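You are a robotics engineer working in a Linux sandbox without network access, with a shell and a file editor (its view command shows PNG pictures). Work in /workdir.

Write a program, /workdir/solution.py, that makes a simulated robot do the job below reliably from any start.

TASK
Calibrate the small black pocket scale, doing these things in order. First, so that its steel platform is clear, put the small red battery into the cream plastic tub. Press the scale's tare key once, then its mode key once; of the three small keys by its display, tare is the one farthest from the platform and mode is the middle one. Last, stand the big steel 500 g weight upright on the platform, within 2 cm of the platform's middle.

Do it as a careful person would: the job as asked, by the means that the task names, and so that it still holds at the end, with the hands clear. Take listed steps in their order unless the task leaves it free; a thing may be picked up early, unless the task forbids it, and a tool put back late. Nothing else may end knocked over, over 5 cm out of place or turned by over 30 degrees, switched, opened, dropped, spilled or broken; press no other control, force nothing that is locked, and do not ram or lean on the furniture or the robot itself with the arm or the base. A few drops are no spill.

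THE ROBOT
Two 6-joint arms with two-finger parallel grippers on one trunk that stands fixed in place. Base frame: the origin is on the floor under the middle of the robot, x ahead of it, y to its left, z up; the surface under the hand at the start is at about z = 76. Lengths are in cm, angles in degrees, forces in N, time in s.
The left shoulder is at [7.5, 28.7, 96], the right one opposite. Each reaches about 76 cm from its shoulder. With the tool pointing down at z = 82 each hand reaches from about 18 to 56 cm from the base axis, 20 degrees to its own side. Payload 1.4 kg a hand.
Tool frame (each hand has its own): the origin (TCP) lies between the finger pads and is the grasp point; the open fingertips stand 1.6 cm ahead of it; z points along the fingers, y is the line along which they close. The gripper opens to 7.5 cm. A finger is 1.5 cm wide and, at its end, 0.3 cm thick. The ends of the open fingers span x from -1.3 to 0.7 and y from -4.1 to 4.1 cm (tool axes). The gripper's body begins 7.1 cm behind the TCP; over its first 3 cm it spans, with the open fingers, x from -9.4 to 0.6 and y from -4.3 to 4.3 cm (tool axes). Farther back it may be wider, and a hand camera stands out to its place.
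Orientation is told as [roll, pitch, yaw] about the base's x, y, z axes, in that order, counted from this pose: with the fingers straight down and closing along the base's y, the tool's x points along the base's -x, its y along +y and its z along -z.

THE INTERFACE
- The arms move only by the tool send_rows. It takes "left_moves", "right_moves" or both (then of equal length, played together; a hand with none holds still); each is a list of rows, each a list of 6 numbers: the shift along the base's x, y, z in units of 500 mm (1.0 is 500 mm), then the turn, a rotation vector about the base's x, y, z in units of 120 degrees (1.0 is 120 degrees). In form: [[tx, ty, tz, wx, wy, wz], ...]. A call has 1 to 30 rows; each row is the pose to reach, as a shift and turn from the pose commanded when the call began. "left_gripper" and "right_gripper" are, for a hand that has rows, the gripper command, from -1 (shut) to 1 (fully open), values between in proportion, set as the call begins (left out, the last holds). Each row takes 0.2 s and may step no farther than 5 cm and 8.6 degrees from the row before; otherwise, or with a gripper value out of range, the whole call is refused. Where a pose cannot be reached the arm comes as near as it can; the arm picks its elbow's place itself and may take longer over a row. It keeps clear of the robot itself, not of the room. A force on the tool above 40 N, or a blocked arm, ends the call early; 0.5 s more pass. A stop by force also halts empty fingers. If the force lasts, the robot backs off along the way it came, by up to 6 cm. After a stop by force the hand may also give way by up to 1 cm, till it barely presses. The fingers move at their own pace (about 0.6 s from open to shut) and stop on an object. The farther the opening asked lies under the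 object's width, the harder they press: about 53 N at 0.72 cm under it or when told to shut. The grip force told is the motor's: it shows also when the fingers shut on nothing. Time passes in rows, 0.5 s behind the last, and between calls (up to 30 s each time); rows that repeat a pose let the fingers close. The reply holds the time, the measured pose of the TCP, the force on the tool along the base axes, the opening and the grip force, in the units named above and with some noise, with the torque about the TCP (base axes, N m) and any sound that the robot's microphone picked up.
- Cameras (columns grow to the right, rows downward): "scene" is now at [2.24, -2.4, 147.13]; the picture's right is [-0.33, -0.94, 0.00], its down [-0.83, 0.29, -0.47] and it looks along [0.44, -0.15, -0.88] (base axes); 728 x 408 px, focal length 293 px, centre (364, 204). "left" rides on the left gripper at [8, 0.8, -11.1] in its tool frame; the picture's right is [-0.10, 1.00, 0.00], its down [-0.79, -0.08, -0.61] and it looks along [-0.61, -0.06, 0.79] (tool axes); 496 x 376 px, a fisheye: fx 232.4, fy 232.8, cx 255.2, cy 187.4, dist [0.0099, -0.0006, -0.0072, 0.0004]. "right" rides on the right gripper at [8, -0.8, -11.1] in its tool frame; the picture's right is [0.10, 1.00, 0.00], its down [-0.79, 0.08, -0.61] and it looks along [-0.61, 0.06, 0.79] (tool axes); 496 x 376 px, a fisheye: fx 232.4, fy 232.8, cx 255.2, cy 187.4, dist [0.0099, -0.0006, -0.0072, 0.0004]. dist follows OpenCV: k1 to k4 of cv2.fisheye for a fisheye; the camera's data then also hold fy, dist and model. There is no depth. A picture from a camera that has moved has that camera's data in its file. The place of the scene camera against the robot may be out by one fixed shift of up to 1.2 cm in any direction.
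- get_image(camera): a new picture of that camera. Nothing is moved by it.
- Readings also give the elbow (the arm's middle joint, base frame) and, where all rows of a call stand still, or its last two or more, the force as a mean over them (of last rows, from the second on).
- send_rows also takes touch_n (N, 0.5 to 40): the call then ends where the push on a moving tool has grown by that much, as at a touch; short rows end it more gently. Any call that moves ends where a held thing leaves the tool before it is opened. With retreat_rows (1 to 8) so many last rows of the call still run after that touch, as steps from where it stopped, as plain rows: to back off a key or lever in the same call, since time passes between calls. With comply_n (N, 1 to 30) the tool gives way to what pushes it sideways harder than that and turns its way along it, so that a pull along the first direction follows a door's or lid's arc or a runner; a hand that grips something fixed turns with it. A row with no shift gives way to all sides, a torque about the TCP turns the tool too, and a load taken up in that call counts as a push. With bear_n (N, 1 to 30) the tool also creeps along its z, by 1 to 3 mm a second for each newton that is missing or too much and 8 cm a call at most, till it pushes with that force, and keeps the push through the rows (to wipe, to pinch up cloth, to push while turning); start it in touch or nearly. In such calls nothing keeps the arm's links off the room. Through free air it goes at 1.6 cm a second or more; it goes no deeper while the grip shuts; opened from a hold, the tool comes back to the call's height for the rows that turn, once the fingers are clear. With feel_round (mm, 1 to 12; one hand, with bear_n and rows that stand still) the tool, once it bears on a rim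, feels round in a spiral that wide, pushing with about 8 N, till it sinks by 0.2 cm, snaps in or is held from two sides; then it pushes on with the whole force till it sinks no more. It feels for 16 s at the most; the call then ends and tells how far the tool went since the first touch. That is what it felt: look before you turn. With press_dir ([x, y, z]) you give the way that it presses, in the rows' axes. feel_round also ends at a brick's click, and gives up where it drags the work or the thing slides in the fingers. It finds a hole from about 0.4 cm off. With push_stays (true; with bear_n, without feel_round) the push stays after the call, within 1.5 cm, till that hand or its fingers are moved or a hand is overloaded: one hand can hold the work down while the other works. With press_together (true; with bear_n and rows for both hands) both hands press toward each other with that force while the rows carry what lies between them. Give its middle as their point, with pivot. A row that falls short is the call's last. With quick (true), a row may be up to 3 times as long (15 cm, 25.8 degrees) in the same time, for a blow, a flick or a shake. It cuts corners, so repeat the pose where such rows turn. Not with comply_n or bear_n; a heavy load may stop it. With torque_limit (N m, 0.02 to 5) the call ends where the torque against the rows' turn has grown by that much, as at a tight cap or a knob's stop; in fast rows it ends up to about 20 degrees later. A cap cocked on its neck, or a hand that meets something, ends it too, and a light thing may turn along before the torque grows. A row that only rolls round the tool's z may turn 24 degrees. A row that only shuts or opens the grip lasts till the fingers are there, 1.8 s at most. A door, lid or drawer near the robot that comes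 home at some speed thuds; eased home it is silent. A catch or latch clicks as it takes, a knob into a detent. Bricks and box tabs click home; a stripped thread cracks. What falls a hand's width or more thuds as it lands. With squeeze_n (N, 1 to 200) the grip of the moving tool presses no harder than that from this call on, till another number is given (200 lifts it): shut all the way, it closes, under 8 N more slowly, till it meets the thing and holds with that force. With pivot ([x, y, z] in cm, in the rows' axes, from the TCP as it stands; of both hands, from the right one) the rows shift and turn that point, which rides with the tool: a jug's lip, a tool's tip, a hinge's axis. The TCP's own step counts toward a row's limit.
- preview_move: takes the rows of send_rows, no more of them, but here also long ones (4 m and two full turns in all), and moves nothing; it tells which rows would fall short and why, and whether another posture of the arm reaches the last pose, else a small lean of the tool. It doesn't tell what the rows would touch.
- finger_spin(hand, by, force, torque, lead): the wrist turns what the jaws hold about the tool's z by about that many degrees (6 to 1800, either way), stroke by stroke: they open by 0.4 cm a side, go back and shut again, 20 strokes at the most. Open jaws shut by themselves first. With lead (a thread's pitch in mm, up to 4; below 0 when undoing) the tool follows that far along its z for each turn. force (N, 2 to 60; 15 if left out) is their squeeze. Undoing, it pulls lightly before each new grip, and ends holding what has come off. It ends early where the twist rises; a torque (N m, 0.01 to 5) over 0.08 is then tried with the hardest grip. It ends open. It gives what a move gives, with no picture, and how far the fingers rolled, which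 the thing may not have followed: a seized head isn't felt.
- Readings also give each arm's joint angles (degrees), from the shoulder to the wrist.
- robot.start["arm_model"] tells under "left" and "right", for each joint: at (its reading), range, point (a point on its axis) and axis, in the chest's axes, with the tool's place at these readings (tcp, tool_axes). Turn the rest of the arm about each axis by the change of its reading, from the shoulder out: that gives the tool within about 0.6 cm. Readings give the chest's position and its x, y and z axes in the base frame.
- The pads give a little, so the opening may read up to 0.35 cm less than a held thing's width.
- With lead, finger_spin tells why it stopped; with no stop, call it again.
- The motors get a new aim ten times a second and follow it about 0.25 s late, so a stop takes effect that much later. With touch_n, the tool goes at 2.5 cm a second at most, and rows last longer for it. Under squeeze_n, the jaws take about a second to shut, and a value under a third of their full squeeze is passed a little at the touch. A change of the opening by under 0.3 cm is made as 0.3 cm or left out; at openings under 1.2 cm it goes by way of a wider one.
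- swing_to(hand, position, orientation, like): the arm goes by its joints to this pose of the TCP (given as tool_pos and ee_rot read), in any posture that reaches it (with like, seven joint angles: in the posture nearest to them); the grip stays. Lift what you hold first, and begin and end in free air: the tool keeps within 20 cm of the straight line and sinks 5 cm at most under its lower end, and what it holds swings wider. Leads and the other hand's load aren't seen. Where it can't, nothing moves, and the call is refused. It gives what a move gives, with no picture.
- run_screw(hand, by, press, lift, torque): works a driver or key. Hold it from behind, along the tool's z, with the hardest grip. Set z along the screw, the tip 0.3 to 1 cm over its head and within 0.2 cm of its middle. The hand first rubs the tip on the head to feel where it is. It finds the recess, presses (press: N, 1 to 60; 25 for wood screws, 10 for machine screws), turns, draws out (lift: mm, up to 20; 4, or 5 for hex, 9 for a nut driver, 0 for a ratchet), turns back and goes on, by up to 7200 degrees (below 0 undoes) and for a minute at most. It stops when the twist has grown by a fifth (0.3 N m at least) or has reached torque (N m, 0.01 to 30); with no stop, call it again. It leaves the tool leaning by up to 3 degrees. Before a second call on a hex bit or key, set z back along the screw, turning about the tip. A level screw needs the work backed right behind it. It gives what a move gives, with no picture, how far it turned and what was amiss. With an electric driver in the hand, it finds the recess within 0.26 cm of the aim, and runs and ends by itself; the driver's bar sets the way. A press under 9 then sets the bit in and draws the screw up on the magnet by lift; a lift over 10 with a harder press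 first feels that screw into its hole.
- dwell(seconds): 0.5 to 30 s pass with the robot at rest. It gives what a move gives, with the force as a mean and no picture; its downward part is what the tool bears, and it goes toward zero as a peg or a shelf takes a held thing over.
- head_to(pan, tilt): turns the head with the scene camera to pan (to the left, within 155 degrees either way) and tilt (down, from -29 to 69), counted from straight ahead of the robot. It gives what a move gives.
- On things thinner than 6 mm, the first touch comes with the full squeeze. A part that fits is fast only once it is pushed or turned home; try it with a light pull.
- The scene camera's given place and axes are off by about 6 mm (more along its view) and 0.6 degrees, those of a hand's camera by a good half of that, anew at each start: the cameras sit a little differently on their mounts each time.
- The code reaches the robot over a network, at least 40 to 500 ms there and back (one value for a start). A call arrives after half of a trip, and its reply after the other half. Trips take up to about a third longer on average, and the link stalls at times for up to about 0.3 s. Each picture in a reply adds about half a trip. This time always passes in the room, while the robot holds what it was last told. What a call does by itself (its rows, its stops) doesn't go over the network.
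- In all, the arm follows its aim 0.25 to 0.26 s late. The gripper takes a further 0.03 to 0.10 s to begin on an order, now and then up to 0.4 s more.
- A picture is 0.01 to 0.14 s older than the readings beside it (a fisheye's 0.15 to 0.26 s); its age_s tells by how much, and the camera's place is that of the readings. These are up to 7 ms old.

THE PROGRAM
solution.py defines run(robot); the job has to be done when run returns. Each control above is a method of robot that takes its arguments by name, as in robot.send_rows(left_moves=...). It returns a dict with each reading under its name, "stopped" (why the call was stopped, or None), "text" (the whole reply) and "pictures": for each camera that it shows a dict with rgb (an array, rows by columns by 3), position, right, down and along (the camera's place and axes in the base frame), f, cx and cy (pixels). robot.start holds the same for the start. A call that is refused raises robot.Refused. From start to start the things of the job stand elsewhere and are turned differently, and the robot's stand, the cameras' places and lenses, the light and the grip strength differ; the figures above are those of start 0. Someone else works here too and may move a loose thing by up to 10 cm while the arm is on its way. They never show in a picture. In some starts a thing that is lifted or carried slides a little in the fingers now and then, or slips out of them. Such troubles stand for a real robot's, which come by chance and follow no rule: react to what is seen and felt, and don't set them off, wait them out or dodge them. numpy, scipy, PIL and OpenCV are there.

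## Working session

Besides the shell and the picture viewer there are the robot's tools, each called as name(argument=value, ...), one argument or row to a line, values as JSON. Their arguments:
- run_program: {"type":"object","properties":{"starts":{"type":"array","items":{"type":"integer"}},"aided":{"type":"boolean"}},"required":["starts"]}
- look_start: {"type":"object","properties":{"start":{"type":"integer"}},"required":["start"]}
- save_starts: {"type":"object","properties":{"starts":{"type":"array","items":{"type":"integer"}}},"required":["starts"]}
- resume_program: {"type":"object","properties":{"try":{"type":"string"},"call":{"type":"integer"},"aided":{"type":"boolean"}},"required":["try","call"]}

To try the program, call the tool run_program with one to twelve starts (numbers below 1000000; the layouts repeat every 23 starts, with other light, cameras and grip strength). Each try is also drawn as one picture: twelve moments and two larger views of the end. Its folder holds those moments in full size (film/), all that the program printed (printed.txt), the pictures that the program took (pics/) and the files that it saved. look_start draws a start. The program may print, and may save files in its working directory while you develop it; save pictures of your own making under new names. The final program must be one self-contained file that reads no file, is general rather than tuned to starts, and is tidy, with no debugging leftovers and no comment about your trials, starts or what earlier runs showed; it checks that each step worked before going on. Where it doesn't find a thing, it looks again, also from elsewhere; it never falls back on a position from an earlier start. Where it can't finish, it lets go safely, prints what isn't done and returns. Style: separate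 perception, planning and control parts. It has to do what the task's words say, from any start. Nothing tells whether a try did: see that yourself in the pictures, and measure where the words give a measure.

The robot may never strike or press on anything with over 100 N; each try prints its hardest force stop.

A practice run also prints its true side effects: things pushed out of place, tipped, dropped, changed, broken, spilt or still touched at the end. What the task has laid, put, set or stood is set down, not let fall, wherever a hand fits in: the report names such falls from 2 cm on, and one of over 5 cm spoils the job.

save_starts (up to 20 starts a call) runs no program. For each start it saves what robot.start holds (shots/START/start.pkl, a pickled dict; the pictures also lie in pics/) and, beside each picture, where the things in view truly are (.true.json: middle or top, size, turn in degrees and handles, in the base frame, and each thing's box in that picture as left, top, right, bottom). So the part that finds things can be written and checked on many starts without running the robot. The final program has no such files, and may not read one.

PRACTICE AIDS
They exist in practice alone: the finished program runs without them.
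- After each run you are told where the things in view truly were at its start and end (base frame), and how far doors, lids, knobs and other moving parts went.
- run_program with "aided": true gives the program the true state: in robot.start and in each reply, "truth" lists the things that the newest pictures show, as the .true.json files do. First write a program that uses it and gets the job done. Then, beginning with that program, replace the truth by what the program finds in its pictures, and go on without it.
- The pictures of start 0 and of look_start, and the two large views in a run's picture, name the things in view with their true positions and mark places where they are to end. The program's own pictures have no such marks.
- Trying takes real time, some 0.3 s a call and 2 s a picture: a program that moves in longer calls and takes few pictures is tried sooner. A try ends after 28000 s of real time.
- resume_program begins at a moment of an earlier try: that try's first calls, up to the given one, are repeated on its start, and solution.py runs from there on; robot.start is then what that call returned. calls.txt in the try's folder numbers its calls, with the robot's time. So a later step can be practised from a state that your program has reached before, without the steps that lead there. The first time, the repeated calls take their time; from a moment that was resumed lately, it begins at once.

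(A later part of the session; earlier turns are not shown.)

View /workdir/runs/028_start19/film.png

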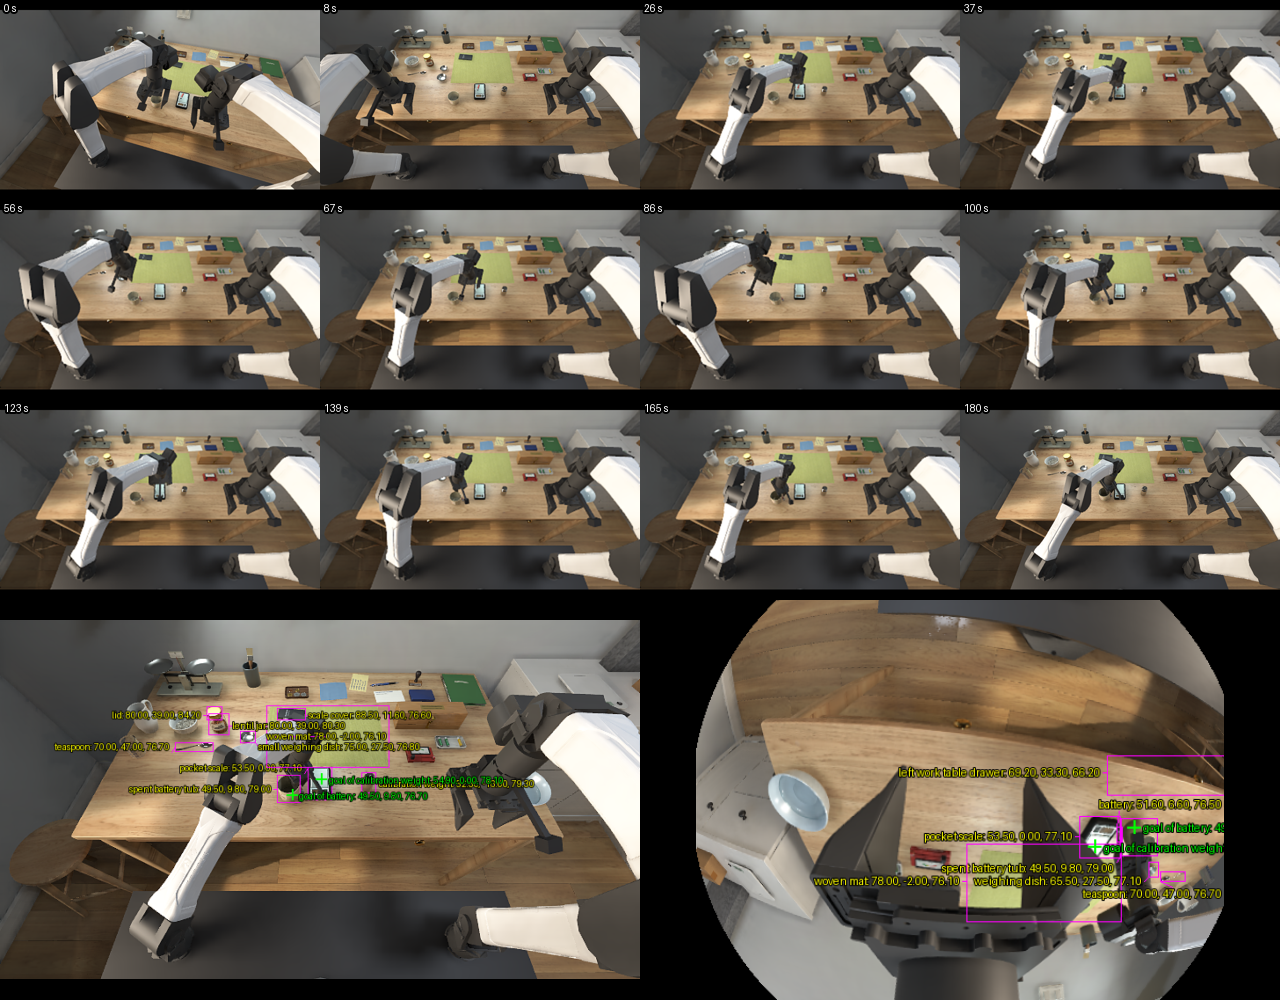

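```bash
cd /workdir && ls && wc -l src/* && cat src/00_head.py src/10_view.py src/11_scale.py
```

```text
__pycache__
base.py
build.sh
cam0.py
dev.py
disp.png
disp.py
drop.py
ed.py
exp1.py
exp2.py
exp3.py
fallen.pkl
finger.pkl
fits.pkl
kin.py
knock.py
kt.sh
lst.py
mont.py
nw.py
pics
piv.py
rec.py
rp.py
runs
sfit.py
shots
sol_v1.py
solution.py
src
src_ctx2
src_ctx3
src_ctx4
src_ctx5
start0
static.py
surveys.pkl
t1.py
t10.py
t11.py
t12.py
t13.py
t14.py
t15.py
t16.py
t17.py
t18.py
t19.py
t2.py
t20.py
t21.py
t22.py
t23.py
t24.py
t25.py
t26.py
t27.py
t28.py
t29.py
t3.py
t30.py
t31.py
t32.py
t33.py
t34.py
t35.py
t36.py
t37.py
t38.py
t39.py
t4.py
t40.py
t41.py
t42.py
t43.py
t44.py
t45.py
t46.py
t47.py
t48.py
t49.py
t5.py
t50.py
t51.py
t52.py
t53.py
t54.py
t55.py
t56.py
t57.py
t58.py
t59.py
t6.py
t60.py
t61.py
t7.py
t8.py
t9.py
tw.py
v
views.pkl
vw.py
zs.py
  130 src/00_head.py
  196 src/10_view.py
   97 src/11_scale.py
  213 src/12_things.py
   99 src/13_battery.py
  247 src/20_kin.py
  209 src/30_hand.py
  510 src/40_job.py
 1701 total
"""Calibrate the pocket scale: battery into the tub, tare key, mode key, weight onto the platform.

Lengths are in cm and angles in radians, unless a name says otherwise. A pose is a pair
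(position, axes), with the axes as the columns of a matrix.
"""
from copy import copy
from dataclasses import dataclass, replace
from functools import partial
from itertools import product

import cv2
import numpy as np
from scipy.ndimage import gaussian_filter, map_coordinates, maximum_filter
from scipy.optimize import least_squares
from scipy.spatial.transform import Rotation

# ----------------------------------------------------------------------------------------------
# The things, the hand, and some geometry
# ----------------------------------------------------------------------------------------------

TABLE_Z = 76.0
WORK_AREA = np.array([40.0, 0.0, TABLE_Z])
UP = np.array([0.0, 0.0, 1.0])
FINGERS_DOWN = np.diag([-1.0, 1.0, -1.0])

# The scale's frame stands on the table under its middle; x runs from the keys to the platform.
SCALE_HALF = np.array([6.3, 3.8])
SCALE_TOP = 2.1
PLATFORM = np.array([1.4, 0.0, SCALE_TOP])
KEYS = {"tare": np.array([-4.91, -1.98, SCALE_TOP]),
        "mode": np.array([-4.26, -1.98, SCALE_TOP])}
KEY_ROW_HALF = np.array([0.95, 0.65])      # the three keys, with the mode key in their middle

BATTERY_RADIUS, BATTERY_RED_LENGTH, BATTERY_CAP_LENGTH = 0.5, 3.45, 1.0
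TUB_RADIUS, TUB_HEIGHT = 3.48, 6.0
WEIGHT_RADIUS, WEIGHT_HEIGHT = 1.9, 6.6
FALLEN_FOOT, FALLEN_KNOB = np.array([[-2.3, 0.0, 0.0], [3.8, 0.0, 0.0]])    # from the middle of its wall

# Tool frame: the edge of the fingertips on the camera's side, and the outline of one finger
# round its tip, with y counted from the finger's pad.
FULL_OPENING = 7.5
TIP_EDGE = np.array([0.54, 0.0, 1.66])
FINGER_OUTLINE = np.array([
    [0.75, 1.97, -4.39], [0.75, 1.65, -3.64], [0.75, 1.34, -2.89], [0.75, 1.02, -2.14],
    [0.75, 0.65, -1.14], [0.75, 0.52, -0.39], [0.75, 0.39, 0.36], [0.75, 0.27, 1.01],
    [0.54, 0.10, 1.66],
    [-0.73, 0.04, 1.41], [-1.11, 0.03, 0.91], [-1.54, 0.02, 0.36], [-2.12, 0.03, -0.39],
    [-2.70, 0.06, -1.14], [-3.28, 0.08, -1.89]])
FINGER_ROOT = np.array([[0.75, 0.0, -7.1], [0.75, 2.6, -7.1], [0.75, 2.4, -5.0], [-7.0, 0.0, -7.1]])
CUBE = np.array(list(product((-1.0, 0.0, 1.0), repeat=3)))
GRIPPER_BODY = [-4.4, 0.0, -8.6] + CUBE * [5.0, 4.3, 1.5]
CAMERA_BODY = [8.5, 0.0, -11.8] + CUBE * [2.2, 3.0, 2.2]


class Trouble(Exception):
    """Something did not go as planned."""


def rotation(vector):
    return cv2.Rodrigues(np.asarray(vector, float))[0]


def rotation_vector(matrix):
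    return Rotation.from_matrix(matrix).as_rotvec()


def turned_by(yaw):
    return rotation(UP * yaw)


def heading(yaw):
    return np.array([np.cos(yaw), np.sin(yaw), 0.0])


def bearing(vector):
    return np.arctan2(vector[1], vector[0])


def unit(vectors):
    return vectors / (np.linalg.norm(vectors, axis=-1, keepdims=True) + 1e-12)


def wrapped(angle, period=2 * np.pi):
    return (angle + period / 2) % period - period / 2


def at_height(point, z):
    return np.array([point[0], point[1], z])


def ground_distance(a, b):
    return np.hypot(a[0] - b[0], a[1] - b[1])


def placed(pose, points):
    """Points given in the frame of a pose, in the frame that the pose is told in."""
    return pose[0] + np.asarray(points) @ pose[1].T


def within(pose, points):
    """The inverse of placed."""
    return (np.asarray(points) - pose[0]) @ pose[1]


def relative(frame, pose):
    return within(frame, pose[0]), frame[1].T @ pose[1]


def composed(frame, pose):
    return placed(frame, pose[0]), frame[1] @ pose[1]


def raised(pose, height):
    return pose[0] + height * UP, pose[1]


def over_scale(scale, point):
    return bool((abs(within(scale, point)[:2]) < SCALE_HALF - 0.1).all())


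def finger_points(opening):
    """The corners of the two fingers, in the tool's frame."""
    finger = np.vstack([FINGER_OUTLINE, FINGER_ROOT]) + [0, opening / 2, 0]
    return finger, finger * [1, -1, 1]


def hand_points(opening):
    return np.vstack([*finger_points(opening), GRIPPER_BODY, CAMERA_BODY])


# ----------------------------------------------------------------------------------------------
# Perception: pictures in, places of things out
# ----------------------------------------------------------------------------------------------

def camera_pose(picture):
    left, _, right = np.linalg.svd(np.array([picture[k] for k in ("right", "down", "along")]).T)
    return np.array(picture["position"], float), left @ right


class View:
    """A picture, its lens, the camera's pose and the pixels that the robot's own hand hides."""

    def __init__(self, picture, pose=None):
        self.rgb = np.ascontiguousarray(picture["rgb"])
        self.pose = pose or camera_pose(picture)
        self.focal = np.array([picture["f"], picture.get("fy", picture["f"])])
        self.centre = np.array([picture["cx"], picture["cy"]])
        self.fisheye = picture.get("dist")
        self.hidden = np.zeros(self.rgb.shape[:2], bool)

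    def _distortion(self, angle):
        return 1 + angle ** 2 * np.polyval(self.fisheye[::-1], angle ** 2)

    def project(self, points):
        local = within(self.pose, points)
        if self.fisheye is None:
            return local[..., :2] / np.maximum(local[..., 2:], 1e-3) * self.focal + self.centre
        radius = np.linalg.norm(local[..., :2], axis=-1, keepdims=True) + 1e-9
        angle = np.arctan2(radius, local[..., 2:])
        angle = angle * self._distortion(np.minimum(angle, 1.4))
        return local[..., :2] * angle / radius * self.focal + self.centre

    def rays(self, pixels):
        flat = (np.asarray(pixels, float) - self.centre) / self.focal
        radius = np.linalg.norm(flat, axis=-1, keepdims=True) + 1e-9
        angle = np.arctan(radius) if self.fisheye is None else radius
        if self.fisheye is not None:
            for _ in range(5):
                angle = radius / self._distortion(angle)
        return np.concatenate([flat * np.sin(angle) / radius, np.cos(angle)], -1) @ self.pose[1].T

    def on_plane(self, pixels, z):
        rays = self.rays(pixels)
        return self.pose[0] + rays * (z - self.pose[0][2]) / np.minimum(rays[..., 2:], -1e-3)

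    def sees(self, pixels):
        last = np.array(self.hidden.shape[::-1]) - 1
        index = np.clip(np.round(pixels), 0, last).astype(int)
        inside = ((pixels > 2) & (pixels < last - 2)).all(-1)
        return inside & ~self.hidden[index[..., 1], index[..., 0]]

    def sample(self, image, points):
        """An image's values at points in the room, and which of these are in view."""
        pixels = self.project(points)
        values = map_coordinates(image, [pixels[..., 1], pixels[..., 0]], order=1, mode="nearest")
        return values, self.sees(pixels)

    def pixels_per_cm(self, point):
        return self.focal[0] / np.linalg.norm(point - self.pose[0])

    def brightness(self):
        return gaussian_filter(self.rgb[..., 1:].mean(2), 0.5)

    def hide(self, points, margin=4):
        """Count as hidden what lies behind the convex body with these corners."""
        mask = np.zeros(self.hidden.shape, np.uint8)
        corners = np.round(np.clip(self.project(points), -1e4, 1e4)).astype(np.int32)
        cv2.fillConvexPoly(mask, cv2.convexHull(corners), 1)
        self.hidden |= cv2.dilate(mask, np.ones((2 * margin + 1,) * 2, np.uint8)) > 0

    def without(self, points):
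        """A copy in which this body is hidden too."""
        view = copy(self)
        view.hidden = self.hidden.copy()
        view.hide(points)
        return view

    def hide_own_hand(self, tool, opening):
        for finger in finger_points(opening):
            self.hide(placed(tool, finger))
        self.hidden[int(self.project(placed(tool, [0.75, 0, -6.2]))[1]) - 4:] = True


class TopView:
    """A level patch at height z as seen from straight above: rows along x, columns along y."""

    def __init__(self, view, middle, half, z, resolution):
        self.resolution = resolution
        steps = np.arange(-half, half, 0.5 / resolution)
        x, y = np.meshgrid(middle[0] + steps, middle[1] + steps, indexing="ij")
        points = np.dstack([x, y, np.full_like(x, z)])
        pixels = view.project(points).astype(np.float32)
        rgb = cv2.remap(view.rgb, pixels[..., 0], pixels[..., 1], cv2.INTER_LINEAR,
                        borderMode=cv2.BORDER_REPLICATE)
        self.rgb, self.points, self.seen = (
            cv2.resize(layer.astype(np.float32), None, fx=0.5, fy=0.5, interpolation=cv2.INTER_AREA)
            for layer in (rgb, points, view.sees(pixels)))


def correlate(image, kernel):
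    return cv2.filter2D(image.astype(np.float32), -1, kernel.astype(np.float32),
                        borderType=cv2.BORDER_REPLICATE)


@dataclass
class Outline:
    """Points on a thing's edges, in its own frame."""
    points: np.ndarray
    along: np.ndarray      # the direction of the edge
    rising: np.ndarray     # the direction in which the picture's value rises
    room: np.ndarray       # how far the edge may be sought without mistaking another for it


@dataclass
class Fit:
    pose: tuple
    score: float           # the share of the visible outline that the picture confirms
    visible: float         # the share of the outline that is in view


def steepest_rise(image, pixels, normals, reach):
    """Where the image rises most along each normal, within reach pixels, and by how much."""
    steps = np.arange(-reach - 1, reach + 1.01, 0.25)
    samples = pixels[:, None] + normals[:, None] * steps[:, None]
    profile = map_coordinates(image, [samples[..., 1], samples[..., 0]], order=1, mode="nearest")
    rise, steps = profile[:, 6:] - profile[:, :-6], steps[3:-3]
    before, here, after = rise[:, :-2], rise[:, 1:-1], rise[:, 2:]
    peaks = np.where((here > before) & (here >= after), here, 0.0)
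    best = (peaks * np.exp(-0.35 * (steps[1:-1] / reach) ** 2)).argmax(1)
    pick = np.arange(len(best)), best
    bend = np.minimum(before[pick] - 2 * here[pick] + after[pick], -1e-9)
    offset = steps[1:-1][best] + 0.25 * np.clip((before[pick] - after[pick]) / (2 * bend), -1, 1)
    return pixels + normals * offset[:, None], peaks[pick]


def fit_outline(view, image, outline, pose, reaches, contrast, stiffness, tolerance=0.7):
    """Move a pose till its outline lies on the image's edges, sought ever more narrowly.

    stiffness holds the pose back, in pixels per cm of shift and per radian of turn. The blur
    that lets bright areas spread over dark ones is fitted along with the pose.
    """
    start, change = pose, np.zeros(7)
    ppc = view.pixels_per_cm(pose[0])

    def moved(x):
        return start[0] + x[:3], rotation(x[3:6]) @ start[1]

    for reach in reaches:
        pixels, along, rising = (view.project(placed(pose, outline.points + 0.01 * way))
                                 for way in (0, outline.along, outline.rising))
        normals = unit((along - pixels)[:, ::-1] * [-1, 1])
        normals *= np.sign(((rising - pixels) * normals).sum(1, keepdims=True))
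        reach_px = max(1.5, reach * ppc)
        found, strength = steepest_rise(image, pixels, normals, reach_px)
        visible = view.sees(pixels)
        used = visible & (strength > contrast) & (outline.room >= reach)
        if used.sum() < 10:
            return Fit(start, 0.0, visible.mean())

        def gaps(x):
            model = view.project(placed(moved(x), outline.points[used]))
            return ((model - found[used]) * normals[used]).sum(1) - x[6]

        softness = max(tolerance / 2, reach_px / 5)
        change = least_squares(
            lambda x: np.r_[np.sign(g := gaps(x)) * softness * np.sqrt(np.log1p((g / softness) ** 2)),
                            x[:6] * stiffness, 2 * x[6]],
            change, method="lm", max_nfev=200).x
        pose = moved(change)
    return Fit(pose, (abs(gaps(change)) < tolerance).sum() / visible.sum(), visible.mean())


def best_fit(fits, least, ample):
    """The pose of the best fit, if it scores at least so much. An ample score ends the trying."""
    best = None
    for fit in fits:
        if fit.score >= (best.score if best else least):
            best = fit
            if fit.score >= ample:
                break
    return best.pose if best else None


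def find_fingers(view, tool, opening):
    """The tool's pose as the outline of its open fingers shows it."""
    along = np.gradient(FINGER_OUTLINE, axis=0)
    tip = FINGER_OUTLINE[:, 2].argmax()
    along[tip - 1], along[tip], along[tip + 1] = along[tip - 2], [0, 1, 0], along[tip + 2]
    rising = np.array([[0, 1, 0]] * tip + [[0, 0, 1]] + [[0, -1, 0]] * (len(along) - tip - 1))
    both = [np.vstack([part, part * [1, -1, 1]])
            for part in (FINGER_OUTLINE + [0, opening / 2, 0], along, rising)]
    outline = Outline(*both, np.full(2 * len(along), np.inf))
    return fit_outline(view, gaussian_filter(view.rgb.mean(2), 0.5), outline, tool,
                       (0.8, 0.7, 0.35, 0.18, 0.12), 15, [0.5] * 3 + [1e4] * 3)


def scale_outline():
    rows = []

    def edge(start, end, z, rising, room, count):
        rows.extend([*point, z, *rising, room] for point in np.linspace(start, end, count))

    for y in np.linspace(-2.8, 2.8, 23):                                   # the panel's front
        rows.append([-5.595 + y * y / 60, y, 2.07, 1, -y / 30, 1.0])
    for side in (-1, 1):
        y = 3.05 * side
        edge((-5.2, y), (-2.9, y), 1.97, (0, -side), 1.0, 10)              # the panel's sides
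        edge((-2.3, y), (0.5, y), 1.93, (0, -side), 1.0, 10)               # the platform's rails
        edge((2.2, y), (5.3, y), 1.93, (0, -side), 1.0, 10)
        y = -1.98 + 0.64 * side
        edge((-4.95, y), (-3.55, y), 2.05, (0, side), 0.15, 3)             # the ends of the keys
    edge((5.22, -2.4), (5.22, 2.4), 2.08, (-1, 0), 1.0, 18)                # the platform's back
    edge((-5.08, -0.8), (-5.08, 2.3), 2.03, (-1, 0), 0.25, 14)             # the display
    edge((-3.37, -0.8), (-3.37, 2.3), 2.03, (1, 0), 0.25, 14)
    edge((-4.9, -1.07), (-3.5, -1.07), 1.97, (0, -1), 0.25, 7)
    edge((-4.9, 2.51), (-3.5, 2.51), 1.97, (0, 1), 0.25, 7)
    edge((-5.18, -2.35), (-5.18, -1.65), 2.05, (-1, 0), 0.15, 4)           # the row of keys
    edge((-3.35, -2.35), (-3.35, -1.65), 2.10, (1, 0), 0.15, 4)
    edge((-2.765, -2.4), (-2.765, 2.4), 2.05, (-1, 0), 0.15, 16)           # the panel's back
    rows = np.array(rows)
    rising = np.c_[rows[:, 3:5], np.zeros(len(rows))]
    return Outline(rows[:, :3], np.cross(rising, UP), rising, rows[:, 5])


SCALE_OUTLINE = scale_outline()


def scale_templates(yaw, side_wall, resolution, size):
    """Lightness and warmth of the scale from above; its wall shows shifted by side_wall."""
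    count = 2 * int(8.5 * resolution) + 1
    steps = (np.arange(3 * count) - (3 * count - 1) / 2) / (3 * resolution * size)
    grid = np.dstack(np.meshgrid(steps, steps, indexing="ij"))
    axes = turned_by(yaw)[:2, :2]
    outside = np.min([np.linalg.norm(np.maximum(abs((grid - share * side_wall) @ axes)
                                                - SCALE_HALF + 1.2, 0), axis=2) - 1.2
                      for share in (0, 0.5, 1)], axis=0)
    x, y = np.moveaxis(grid @ axes, 2, 0)
    lightness, warmth = (outside > 0) * 1.0, (outside > 0) * 1.0
    for x0, x1, y0, y1, light, warm in ((-5.5, 5.4, -3.1, 3.1, 0.8, 0),         # steel top
                                        (-2.5, 5.3, -2.75, 2.75, 0.7, 0),       # platform
                                        (-5.1, -3.3, -1.1, 2.55, 0.55, 1.2),    # display
                                        (-5.2, -3.3, -2.65, -1.35, 0.35, 0)):   # keys
        part = (x > x0) & (x < x1) & (y > y0) & (y < y1)
        lightness[part], warmth[part] = light, warm
    window, *layers = (cv2.resize(layer, (count, count), interpolation=cv2.INTER_AREA)
                       for layer in ((outside < 1) * 1.0, lightness, warmth))
    layers = [(layer - np.average(layer, weights=window)) * window for layer in layers]
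    return [2 * layer / abs(layer).sum() for layer in layers]


def match_scale(view, middle, half, yaws, sizes=(1.0,)):
    """Rough poses of the scale, as (likeness, pose), the likeliest first."""
    z = TABLE_Z + 2.0
    top = TopView(view, middle, half, z, 3.5)
    grey = top.rgb.mean(2)
    usual = top.seen > 0.5
    if usual.mean() < 0.05:
        return []
    lightness = np.clip(1 + np.log((grey + 1) / (np.percentile(grey[usual], 75) + 1)) / np.log(6), 0, 1)
    warmth = (top.rgb[..., 0] - top.rgb[..., 2]) / (top.rgb[..., 0] + top.rgb[..., 2] + 40)
    warmth = np.clip(warmth / max(np.percentile(warmth[usual], 75), 0.05), 0, 1.3)
    lightness[~usual], warmth[~usual] = 0.7, 0.5
    eye = view.pose[0]
    side_wall = (eye - middle)[:2] * 1.7 / (eye[2] - TABLE_Z)
    matches = []
    for size in sizes:
        for yaw in yaws:
            light, warm = scale_templates(yaw, side_wall, top.resolution, size)
            response = correlate(lightness, light) + 0.5 * correlate(warmth, warm)
            best = np.unravel_index(response.argmax(), response.shape)
            position = eye + (top.points[best] - eye) / size - (z - TABLE_Z) * UP
            matches.append((response[best], (position, turned_by(yaw))))
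    return sorted(matches, key=lambda match: -match[0])


def find_scale(view, expected, least_visible):
    """The scale's full pose in a hand's picture, or None. It may have been moved."""
    def guesses():
        yield expected
        for spread, sizes in ((15, (0.9, 1.0, 1.1)), (180, (1.0,))):
            yaws = bearing(expected[1][:, 0]) + np.radians(np.arange(-spread, spread + 1, 7.5))
            yield from (pose for _, pose in match_scale(view, expected[0], 17, yaws, sizes)[:5])

    def plausible(fit):
        position, axes = fit.pose
        return fit.visible > least_visible and axes[2, 2] > np.cos(np.radians(10)) and abs(position[2] - TABLE_Z) < 3

    image = view.brightness()
    fits = (fit_outline(view, image, SCALE_OUTLINE, guess, (0.7, 0.4, 0.25, 0.15, 0.12), 8, [0.02] * 3 + [10] * 3)
            for guess in guesses())
    return best_fit(filter(plausible, fits), 0.78, 0.86)
```

```bash
cd /workdir && cat src/12_things.py src/13_battery.py
```

```text
def ground_grid(middle, half, step):
    steps = np.arange(-half, half + step / 2, step)
    x, y = np.meshgrid(middle[0] + steps, middle[1] + steps, indexing="ij")
    return np.dstack([x, y, np.full_like(x, TABLE_Z)])


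def best_places(places, likeness, least):
    """The local maxima of a likeness that reach least, the likeliest first."""
    tops = (likeness == maximum_filter(likeness, 9)) & (likeness >= least)
    return list(places[tops][np.argsort(-likeness[tops])])


def greyness(view, middle):
    """0 where a picture is as warm as the wooden top round middle, 1 where it is grey as steel."""
    logs = np.log(view.rgb + 8.0)
    warmth = gaussian_filter(logs[..., 0] - logs[..., 2], 0.6)
    values, seen = view.sample(warmth, ground_grid(middle, 16, 1.0))
    wood = np.percentile(values[seen], 60) if seen.any() else np.median(warmth)
    return np.clip((wood - warmth) / 0.38, 0, 1)


def arc(radius, z, first, last, count):
    angles = np.radians(np.linspace(first, last, count))
    return np.c_[radius * np.cos(angles), radius * np.sin(angles), np.full(count, z)]


def facing(view, places, points):
    """Points round each place, in a frame whose x points from there towards the camera."""
    towards = unit((view.pose[0] - places) * [1, 1, 0])[..., None, :]
    return (places[..., None, :] + points[:, :1] * towards + points[:, 1:2] * np.cross(UP, towards)
            + points[:, 2:] * UP)


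def seen_mean(values, seen):
    """The mean of what is in view; where most is hidden, it counts for less."""
    return (values * seen).sum(-1) / np.maximum(seen.sum(-1), 0.7 * seen.shape[-1])


def round_outline(points, outward, room):
    radial = unit(points * [1, 1, 0])
    return Outline(points, np.cross(UP, radial), radial * np.reshape(outward, (-1, 1)),
                   room * np.ones(len(points)))


def towards_camera(view, place):
    return place, turned_by(bearing(view.pose[0] - place))


def trial_places(view, match, expected, least):
    """Where to try a fit: at the expected place and the likeliest ones near it, then round them."""
    yield expected
    places = best_places(*match(view, expected, 14), least)[:4]
    yield from places
    for place in places:
        yield from place + arc(0.7, 0.0, 0, 300, 6)
    yield from expected + np.vstack([arc(1.0, 0, 0, 300, 6), arc(2.0, 0, 0, 330, 12)])


def match_tub(view, middle, half):
    """How much places look like the tub: a thin pale rim round a dim inside, half as warm as wood."""
    places, circle = ground_grid(middle, half, 0.5), arc(1.0, 0.0, 0, 345, 24)
    logs = np.log(view.brightness() + 8)
    size = 2 * int(0.2 * view.pixels_per_cm(middle) + 0.7) + 1
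    ridges = maximum_filter(cv2.morphologyEx(logs, cv2.MORPH_TOPHAT, np.ones((size + 2,) * 2)), size)

    def ring(image, radius):
        return view.sample(image, places[..., None, :] + radius * circle + TUB_HEIGHT * UP)

    (core, _), (outside, _), (rim, seen), (plain, _) = (
        ring(logs, 1.6), ring(logs, 4.2), ring(ridges, TUB_RADIUS), ring(ridges, 2.4))
    shape = seen_mean(np.tanh((rim - plain) / 0.06) + np.tanh((outside - core) / 0.15), seen) / 2
    grey = seen_mean(*ring(greyness(view, middle), 2.2))
    return places, shape - 2 * np.maximum(abs(grey - 0.45) - 0.25, 0)


def find_tub(view, expected):
    """The place of the tub's foot in a hand's picture, or None."""
    points = np.vstack([arc(TUB_RADIUS + side * 0.06, TUB_HEIGHT, 0, 354, 60) for side in (-1, 1)])
    outline = round_outline(points, np.repeat([1, -1], 60), np.repeat([1.0, 0.2], 60))
    image = view.brightness()
    fits = (fit_outline(view, image, outline, (place, np.eye(3)), (0.7, 0.5, 0.2, 0.15), 3,
                        [0.02, 0.02, 1.0] + [1e4] * 3, tolerance=1.0)
            for place in trial_places(view, match_tub, expected, 0.3))
    pose = best_fit((fit for fit in fits if fit.visible > 0.5), 0.55, 0.8)
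    return pose and pose[0]


def match_weight(view, middle, half, alone=0.5):
    """Places that look like the weight: a grey knob and shoulder on a wall that mirrors the top.

    alone tells how much it counts against a place that the grey goes on to one side.
    """
    places, grey = ground_grid(middle, half, 0.5), greyness(view, middle)
    steel = np.vstack([arc(0.5, 6.6, 0, 270, 4), arc(1.2, 6.5, 0, 320, 9), arc(1.6, 4.9, -75, 75, 7)])
    beside = np.vstack([arc(2.4, 6.3, 100, 260, 9), arc(2.6, 4.2, -100, 100, 11)])
    inner, (outer, seen) = (view.sample(grey, facing(view, places, points)) for points in (steel, beside))
    greyest_side = np.sort(np.where(seen, outer, 0.5))[..., -5:].mean(-1)
    around = (1 - alone) * seen_mean(outer, seen) + alone * greyest_side
    top = seen_mean(*inner) - around - 0.5 * (1 - seen.mean(-1))
    logs, wall = np.log(view.brightness() + 8), np.array([[1.9, 0.0, z] for z in (1.0, 2.0, 3.0)])
    left, centre, right = (view.sample(logs, facing(view, places, wall + [0, y, 0]))[0]
                           for y in (3.0, 0.0, -3.0))
    shade = np.tanh((np.minimum(left, right) - centre) / 0.15).mean(-1)
    return places, top + 0.25 * shade


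def weight_body(foot):
    return foot + np.vstack([arc(WEIGHT_RADIUS + 0.2, z, 0, 330, 12) for z in (0, WEIGHT_HEIGHT)])


def find_weight_on_table(view, expected):
    """The place of the standing weight's foot, by its grey shoulder and knob, or None.

    Against a grey background the knob's far edge is lost, and its near edge has to serve.
    """
    image, shoulder = greyness(view, expected), arc(1.79, 4.6, -95, 95, 24)
    for knob, least in ((arc(1.55, 6.35, 100, 260, 20), 0.62), (arc(1.6, 6.12, -45, 45, 16), 0.78)):
        outline = round_outline(np.vstack([shoulder, knob]), -1, 1.0)
        fits = (fit_outline(view, image, outline, towards_camera(view, place), (0.6, 0.35, 0.2),
                            0.12, [0.02, 0.02, 2.0] + [1e4] * 3, tolerance=1.2)
                for place in trial_places(view, partial(match_weight, alone=0), expected, 0.35))
        if pose := best_fit((fit for fit in fits if fit.visible > 0.5), least, 0.8):
            return pose[0]
    return None


def band_axes(view, middles, axis):
    """Axes on a fallen weight: along it, across it, and towards the grey band on its wall.

    The wall mirrors the room above half way between its top and its side that faces the camera.
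    """
    eye = view.pose[0] - middles
    normal = unit(UP + unit(eye - (eye @ axis)[..., None] * axis))
    return np.stack([np.broadcast_to(axis, normal.shape), np.cross(normal, axis), normal], -1)


def match_fallen_weight(view, scale, middle, yaws):
    """Rough poses of a weight fallen beside the scale, as (likeness, pose), the likeliest first."""
    places = ground_grid(middle, 14, 0.5).reshape(-1, 3) + WEIGHT_RADIUS * UP
    places = places[(abs(within(scale, places)[:, :2]) > SCALE_HALF + 0.5).any(1)]
    grey, red = greyness(view, middle), 1.0 * (gaussian_filter(redness(view), 0.6) > 0.25)
    parts = [(1.0, product((-1.8, -0.6, 0.6, 1.8), (-0.85, 0.0, 0.85), [1.75])),     # wall
             (0.4, product([3.6], (-0.7, 0.0, 0.7), [1.4])),                         # knob
             (-0.8, product((-1.8, 0.0, 1.8, 3.6), (-2.1, 2.1), [1.0])),             # beside
             (-0.4, product((-2.9, 4.9), (-0.8, 0.8), [1.6])),                       # beyond
             (-0.2, product([2.9], (-1.3, 1.3), [1.3]))]                             # neck
    parts = [(share, np.array(list(points))) for share, points in parts]
    matches = []
    for axis in map(heading, yaws):
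        axes = band_axes(view, places, axis)
        likeness = 0
        for share, points in parts:
            image = share * grey - 2 * abs(share) * red
            values, seen = view.sample(image, places[:, None] + points @ axes.swapaxes(1, 2))
            likeness += np.where(seen, values, share / 2).mean(1)
        best = likeness.argmax()
        matches.append((likeness[best], (places[best], axes[best])))
    return sorted(matches, key=lambda match: -match[0])


def fallen_weight_outline():
    rows = [[s, 1.3 * side, 1.39, 0, -side] for s in np.linspace(-2.0, 1.9, 12) for side in (-1, 1)]
    for end, radius, inwards in ((-2.3, WEIGHT_RADIUS, 1), (4.0, 1.6, -1)):
        rows += [[end, radius * np.sin(a), radius * np.cos(a), inwards, 0] for a in np.linspace(-0.6, 0.6, 7)]
    rows = np.array(rows)
    rising = np.c_[rows[:, 3:], np.zeros(len(rows))]
    return Outline(rows[:, :3], np.cross(rising, UP), rising, np.ones(len(rows)))


def find_fallen_weight(view, scale, expected, axis=None):
    """The pose of the weight if it lies on its side, or None: its wall's middle, with x to the knob.

    Once it is known along which axis it lies, a poorer fit will do.
    """
    yaws, least = np.radians(np.arange(0, 360, 15)), 0.9
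    if axis is not None:
        yaws, least = bearing(axis) + np.radians([-10, 0, 10]), 0.65
    image, outline = greyness(view, expected), fallen_weight_outline()
    fits = (fit_outline(view, image, outline, pose, (0.6, 0.4, 0.25), 0.1,
                        [0.02, 0.02, 10, 1e4, 1e4, 1], tolerance=1.5)
            for likeness, pose in match_fallen_weight(view, scale, expected, yaws)[:6] if likeness > 0.65)
    pose = best_fit((fit for fit in fits if fit.visible > 0.7), least, 1.0)
    return pose and (pose[0], turned_by(bearing(pose[1][:, 0])))


def weight_slide(view, foot):
    """How far a held weight hangs lower than with its foot at this place; 0 if it isn't seen."""
    points = np.vstack([arc(1.79, 4.6, -50, 50, 24), arc(1.55, 6.35, 130, 230, 16)])
    image, outline = greyness(view, foot), round_outline(points, -1, 1.0)
    fits = (fit_outline(view, image, outline, towards_camera(view, foot - slide * UP),
                        (0.6, 0.35, 0.2), 0.1, [2.0, 2.0, 0.02] + [1e4] * 3, tolerance=1.5)
            for slide in (0, 0.7, 1.4, 2.1, 2.8))
    pose = best_fit(fits, 0.65, 0.75)
    return foot[2] - pose[0][2] if pose else 0.0


def find_weight_on_scale(view, expected):
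    """The place of the weight's dark foot on the steel, if its grey knob is above it, or None."""
    outline = round_outline(arc(WEIGHT_RADIUS, 0.05, -65, 65, 24), 1, 1.0)
    image, grey = np.log(view.brightness() + 8), greyness(view, expected)
    places = at_height(expected, TABLE_Z + SCALE_TOP) + np.vstack(
        [np.zeros(3), arc(1.0, 0, 0, 300, 6), arc(2.0, 0, 0, 330, 12)])
    fits = (fit_outline(view, image, outline, towards_camera(view, place),
                        (0.8, 0.4, 0.2), 0.2, [0.02, 0.02] + [1e4] * 4, tolerance=1.2)
            for place in places)

    def upright(fit):
        return view.sample(grey, fit.pose[0] + arc(0.9, WEIGHT_HEIGHT, 0, 320, 9))[0].mean() > 0.5

    pose = best_fit(filter(upright, fits), 0.6, 0.8)
    return pose and pose[0]


@dataclass
class Battery:
    red_middle: np.ndarray
    axis: np.ndarray
    cap_ahead: float       # evidence that the pale cap is at the end that axis points to

    @property
    def middle(self):
        return self.red_middle + self.axis * np.tanh(self.cap_ahead) * BATTERY_CAP_LENGTH / 2


def redness(view):
    red, green, blue = np.moveaxis(np.log(view.rgb + 20.0), 2, 0)
    value = red - green - 0.5 * np.maximum(green - blue, 0)
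    return (value - np.median(value)) * ~view.hidden


def red_patches(view, ppc):
    """The outlines of the red patches in a picture, with the lettering on them filled in."""
    size = int(0.5 * ppc) | 1
    red = (gaussian_filter(redness(view), 0.6) > min(0.28, 0.05 * ppc)).astype(np.uint8)
    red = cv2.morphologyEx(red, cv2.MORPH_CLOSE, cv2.getStructuringElement(cv2.MORPH_ELLIPSE, (size, size)))
    outlines = cv2.findContours(red, cv2.RETR_EXTERNAL, cv2.CHAIN_APPROX_NONE)[0]
    return [outline[:, 0].astype(float) for outline in outlines if cv2.contourArea(outline) > 0.4 * ppc ** 2]


def cap_evidence(view, middle, axis):
    """Above 0 if the end that axis points to looks more like the pale cap than the other end."""
    logs = np.log(view.rgb + 20.0)
    side, top = np.cross(UP, axis), middle + 0.2 * UP

    def colour(along, across=0.0):
        points = [top + (along + a) * axis + (across + b) * side for a in (-0.15, 0, 0.15) for b in (-0.15, 0, 0.15)]
        return np.array([np.median(view.sample(logs[..., c], np.array(points))[0]) for c in range(3)])

    white = colour(0.0)[0]

    def likeness(along):
        end = colour(along)
        standing_out = min(abs(end - colour(along, across)).mean() for across in (-1.0, 1.0))
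        return min(standing_out, 0.3) - min(abs(end - white).mean(), 0.5) - min(end[0] - end[2], 0.3)

    reach = BATTERY_RED_LENGTH / 2 + 0.45
    return 4 * (likeness(reach) - likeness(-reach))


def find_battery(view, scale, near, within_cm, misses=()):
    """The red battery nearest to a place, lying on the scale or on the table, or None."""
    def unlikeliness(battery):
        return ground_distance(battery.red_middle, near) / 300 + doubt(battery.red_middle, misses)

    found = []
    for patch in red_patches(view, view.pixels_per_cm(near)):
        on_top = view.on_plane(patch, TABLE_Z + SCALE_TOP + BATTERY_RADIUS)
        on_scale = over_scale(scale, on_top.mean(0))
        points = on_top if on_scale else view.on_plane(patch, TABLE_Z + BATTERY_RADIUS)
        moments = cv2.moments(cv2.convexHull(points[:, :2].astype(np.float32)))
        axis = heading(np.arctan2(2 * moments["mu11"], moments["mu20"] - moments["mu02"]) / 2)
        length, width = np.ptp(points @ axis), np.ptp(points @ np.cross(UP, axis))
        if 2.3 < length < 5.0 and 0.5 < width < min(2.4, 0.7 * length):
            middle = at_height(np.array([moments["m10"], moments["m01"]]) / moments["m00"], points[0, 2])
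            if ground_distance(middle, near) < within_cm:
                found.append(Battery(middle, axis, cap_evidence(view, middle, axis)))
    return min(found, key=unlikeliness, default=None)


def battery_in_tub(view, tub):
    """Whether something red shows through the tub's mouth."""
    mouth = ground_grid(tub, TUB_RADIUS, 0.1).reshape(-1, 3)
    mouth = mouth[np.hypot(*(mouth - tub)[:, :2].T) < TUB_RADIUS - 0.3]
    mouth[:, 2] = tub[2] + TUB_HEIGHT
    red, seen = view.sample(gaussian_filter(redness(view), 0.6), mouth)
    return ((red > 0.25) & seen).sum() * 0.1 ** 2 > 0.25


def spot_scale(view, misses):
    """The scale's rough pose in a picture of the whole work area, or None."""
    matches = match_scale(view, WORK_AREA, 45, np.radians(np.arange(0, 360, 7.5)))
    rated = [(likeness - doubt(pose[0], [miss[0] for miss in misses]), pose)
             for likeness, pose in matches if likeness > 0.5]
    return max(rated, key=lambda match: match[0], default=(0, None))[1]


def spot_beside(view, match, scale, misses):
    """The likeliest place of a thing that stands beside the scale, or None."""
    places, likeness = match(view, scale[0], 45)
    local = abs(within(scale, places)[..., :2])
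    far = (np.maximum(np.linalg.norm(local, axis=-1) - 30, 0)
           + np.maximum(np.linalg.norm(places[..., :2], axis=-1) - 66, 0))
    likeness = likeness - 0.025 * far - (local < SCALE_HALF + 1).all(-1)
    rated = np.where(likeness > 0.35, likeness - doubt(places, misses), -np.inf)
    return places[np.unravel_index(rated.argmax(), rated.shape)] if likeness.max() > 0.35 else None


def doubt(places, misses):
    """Counts against places where a close look has found nothing."""
    return sum(0.15 * (np.linalg.norm(places - miss, axis=-1) < 6) for miss in misses)
```

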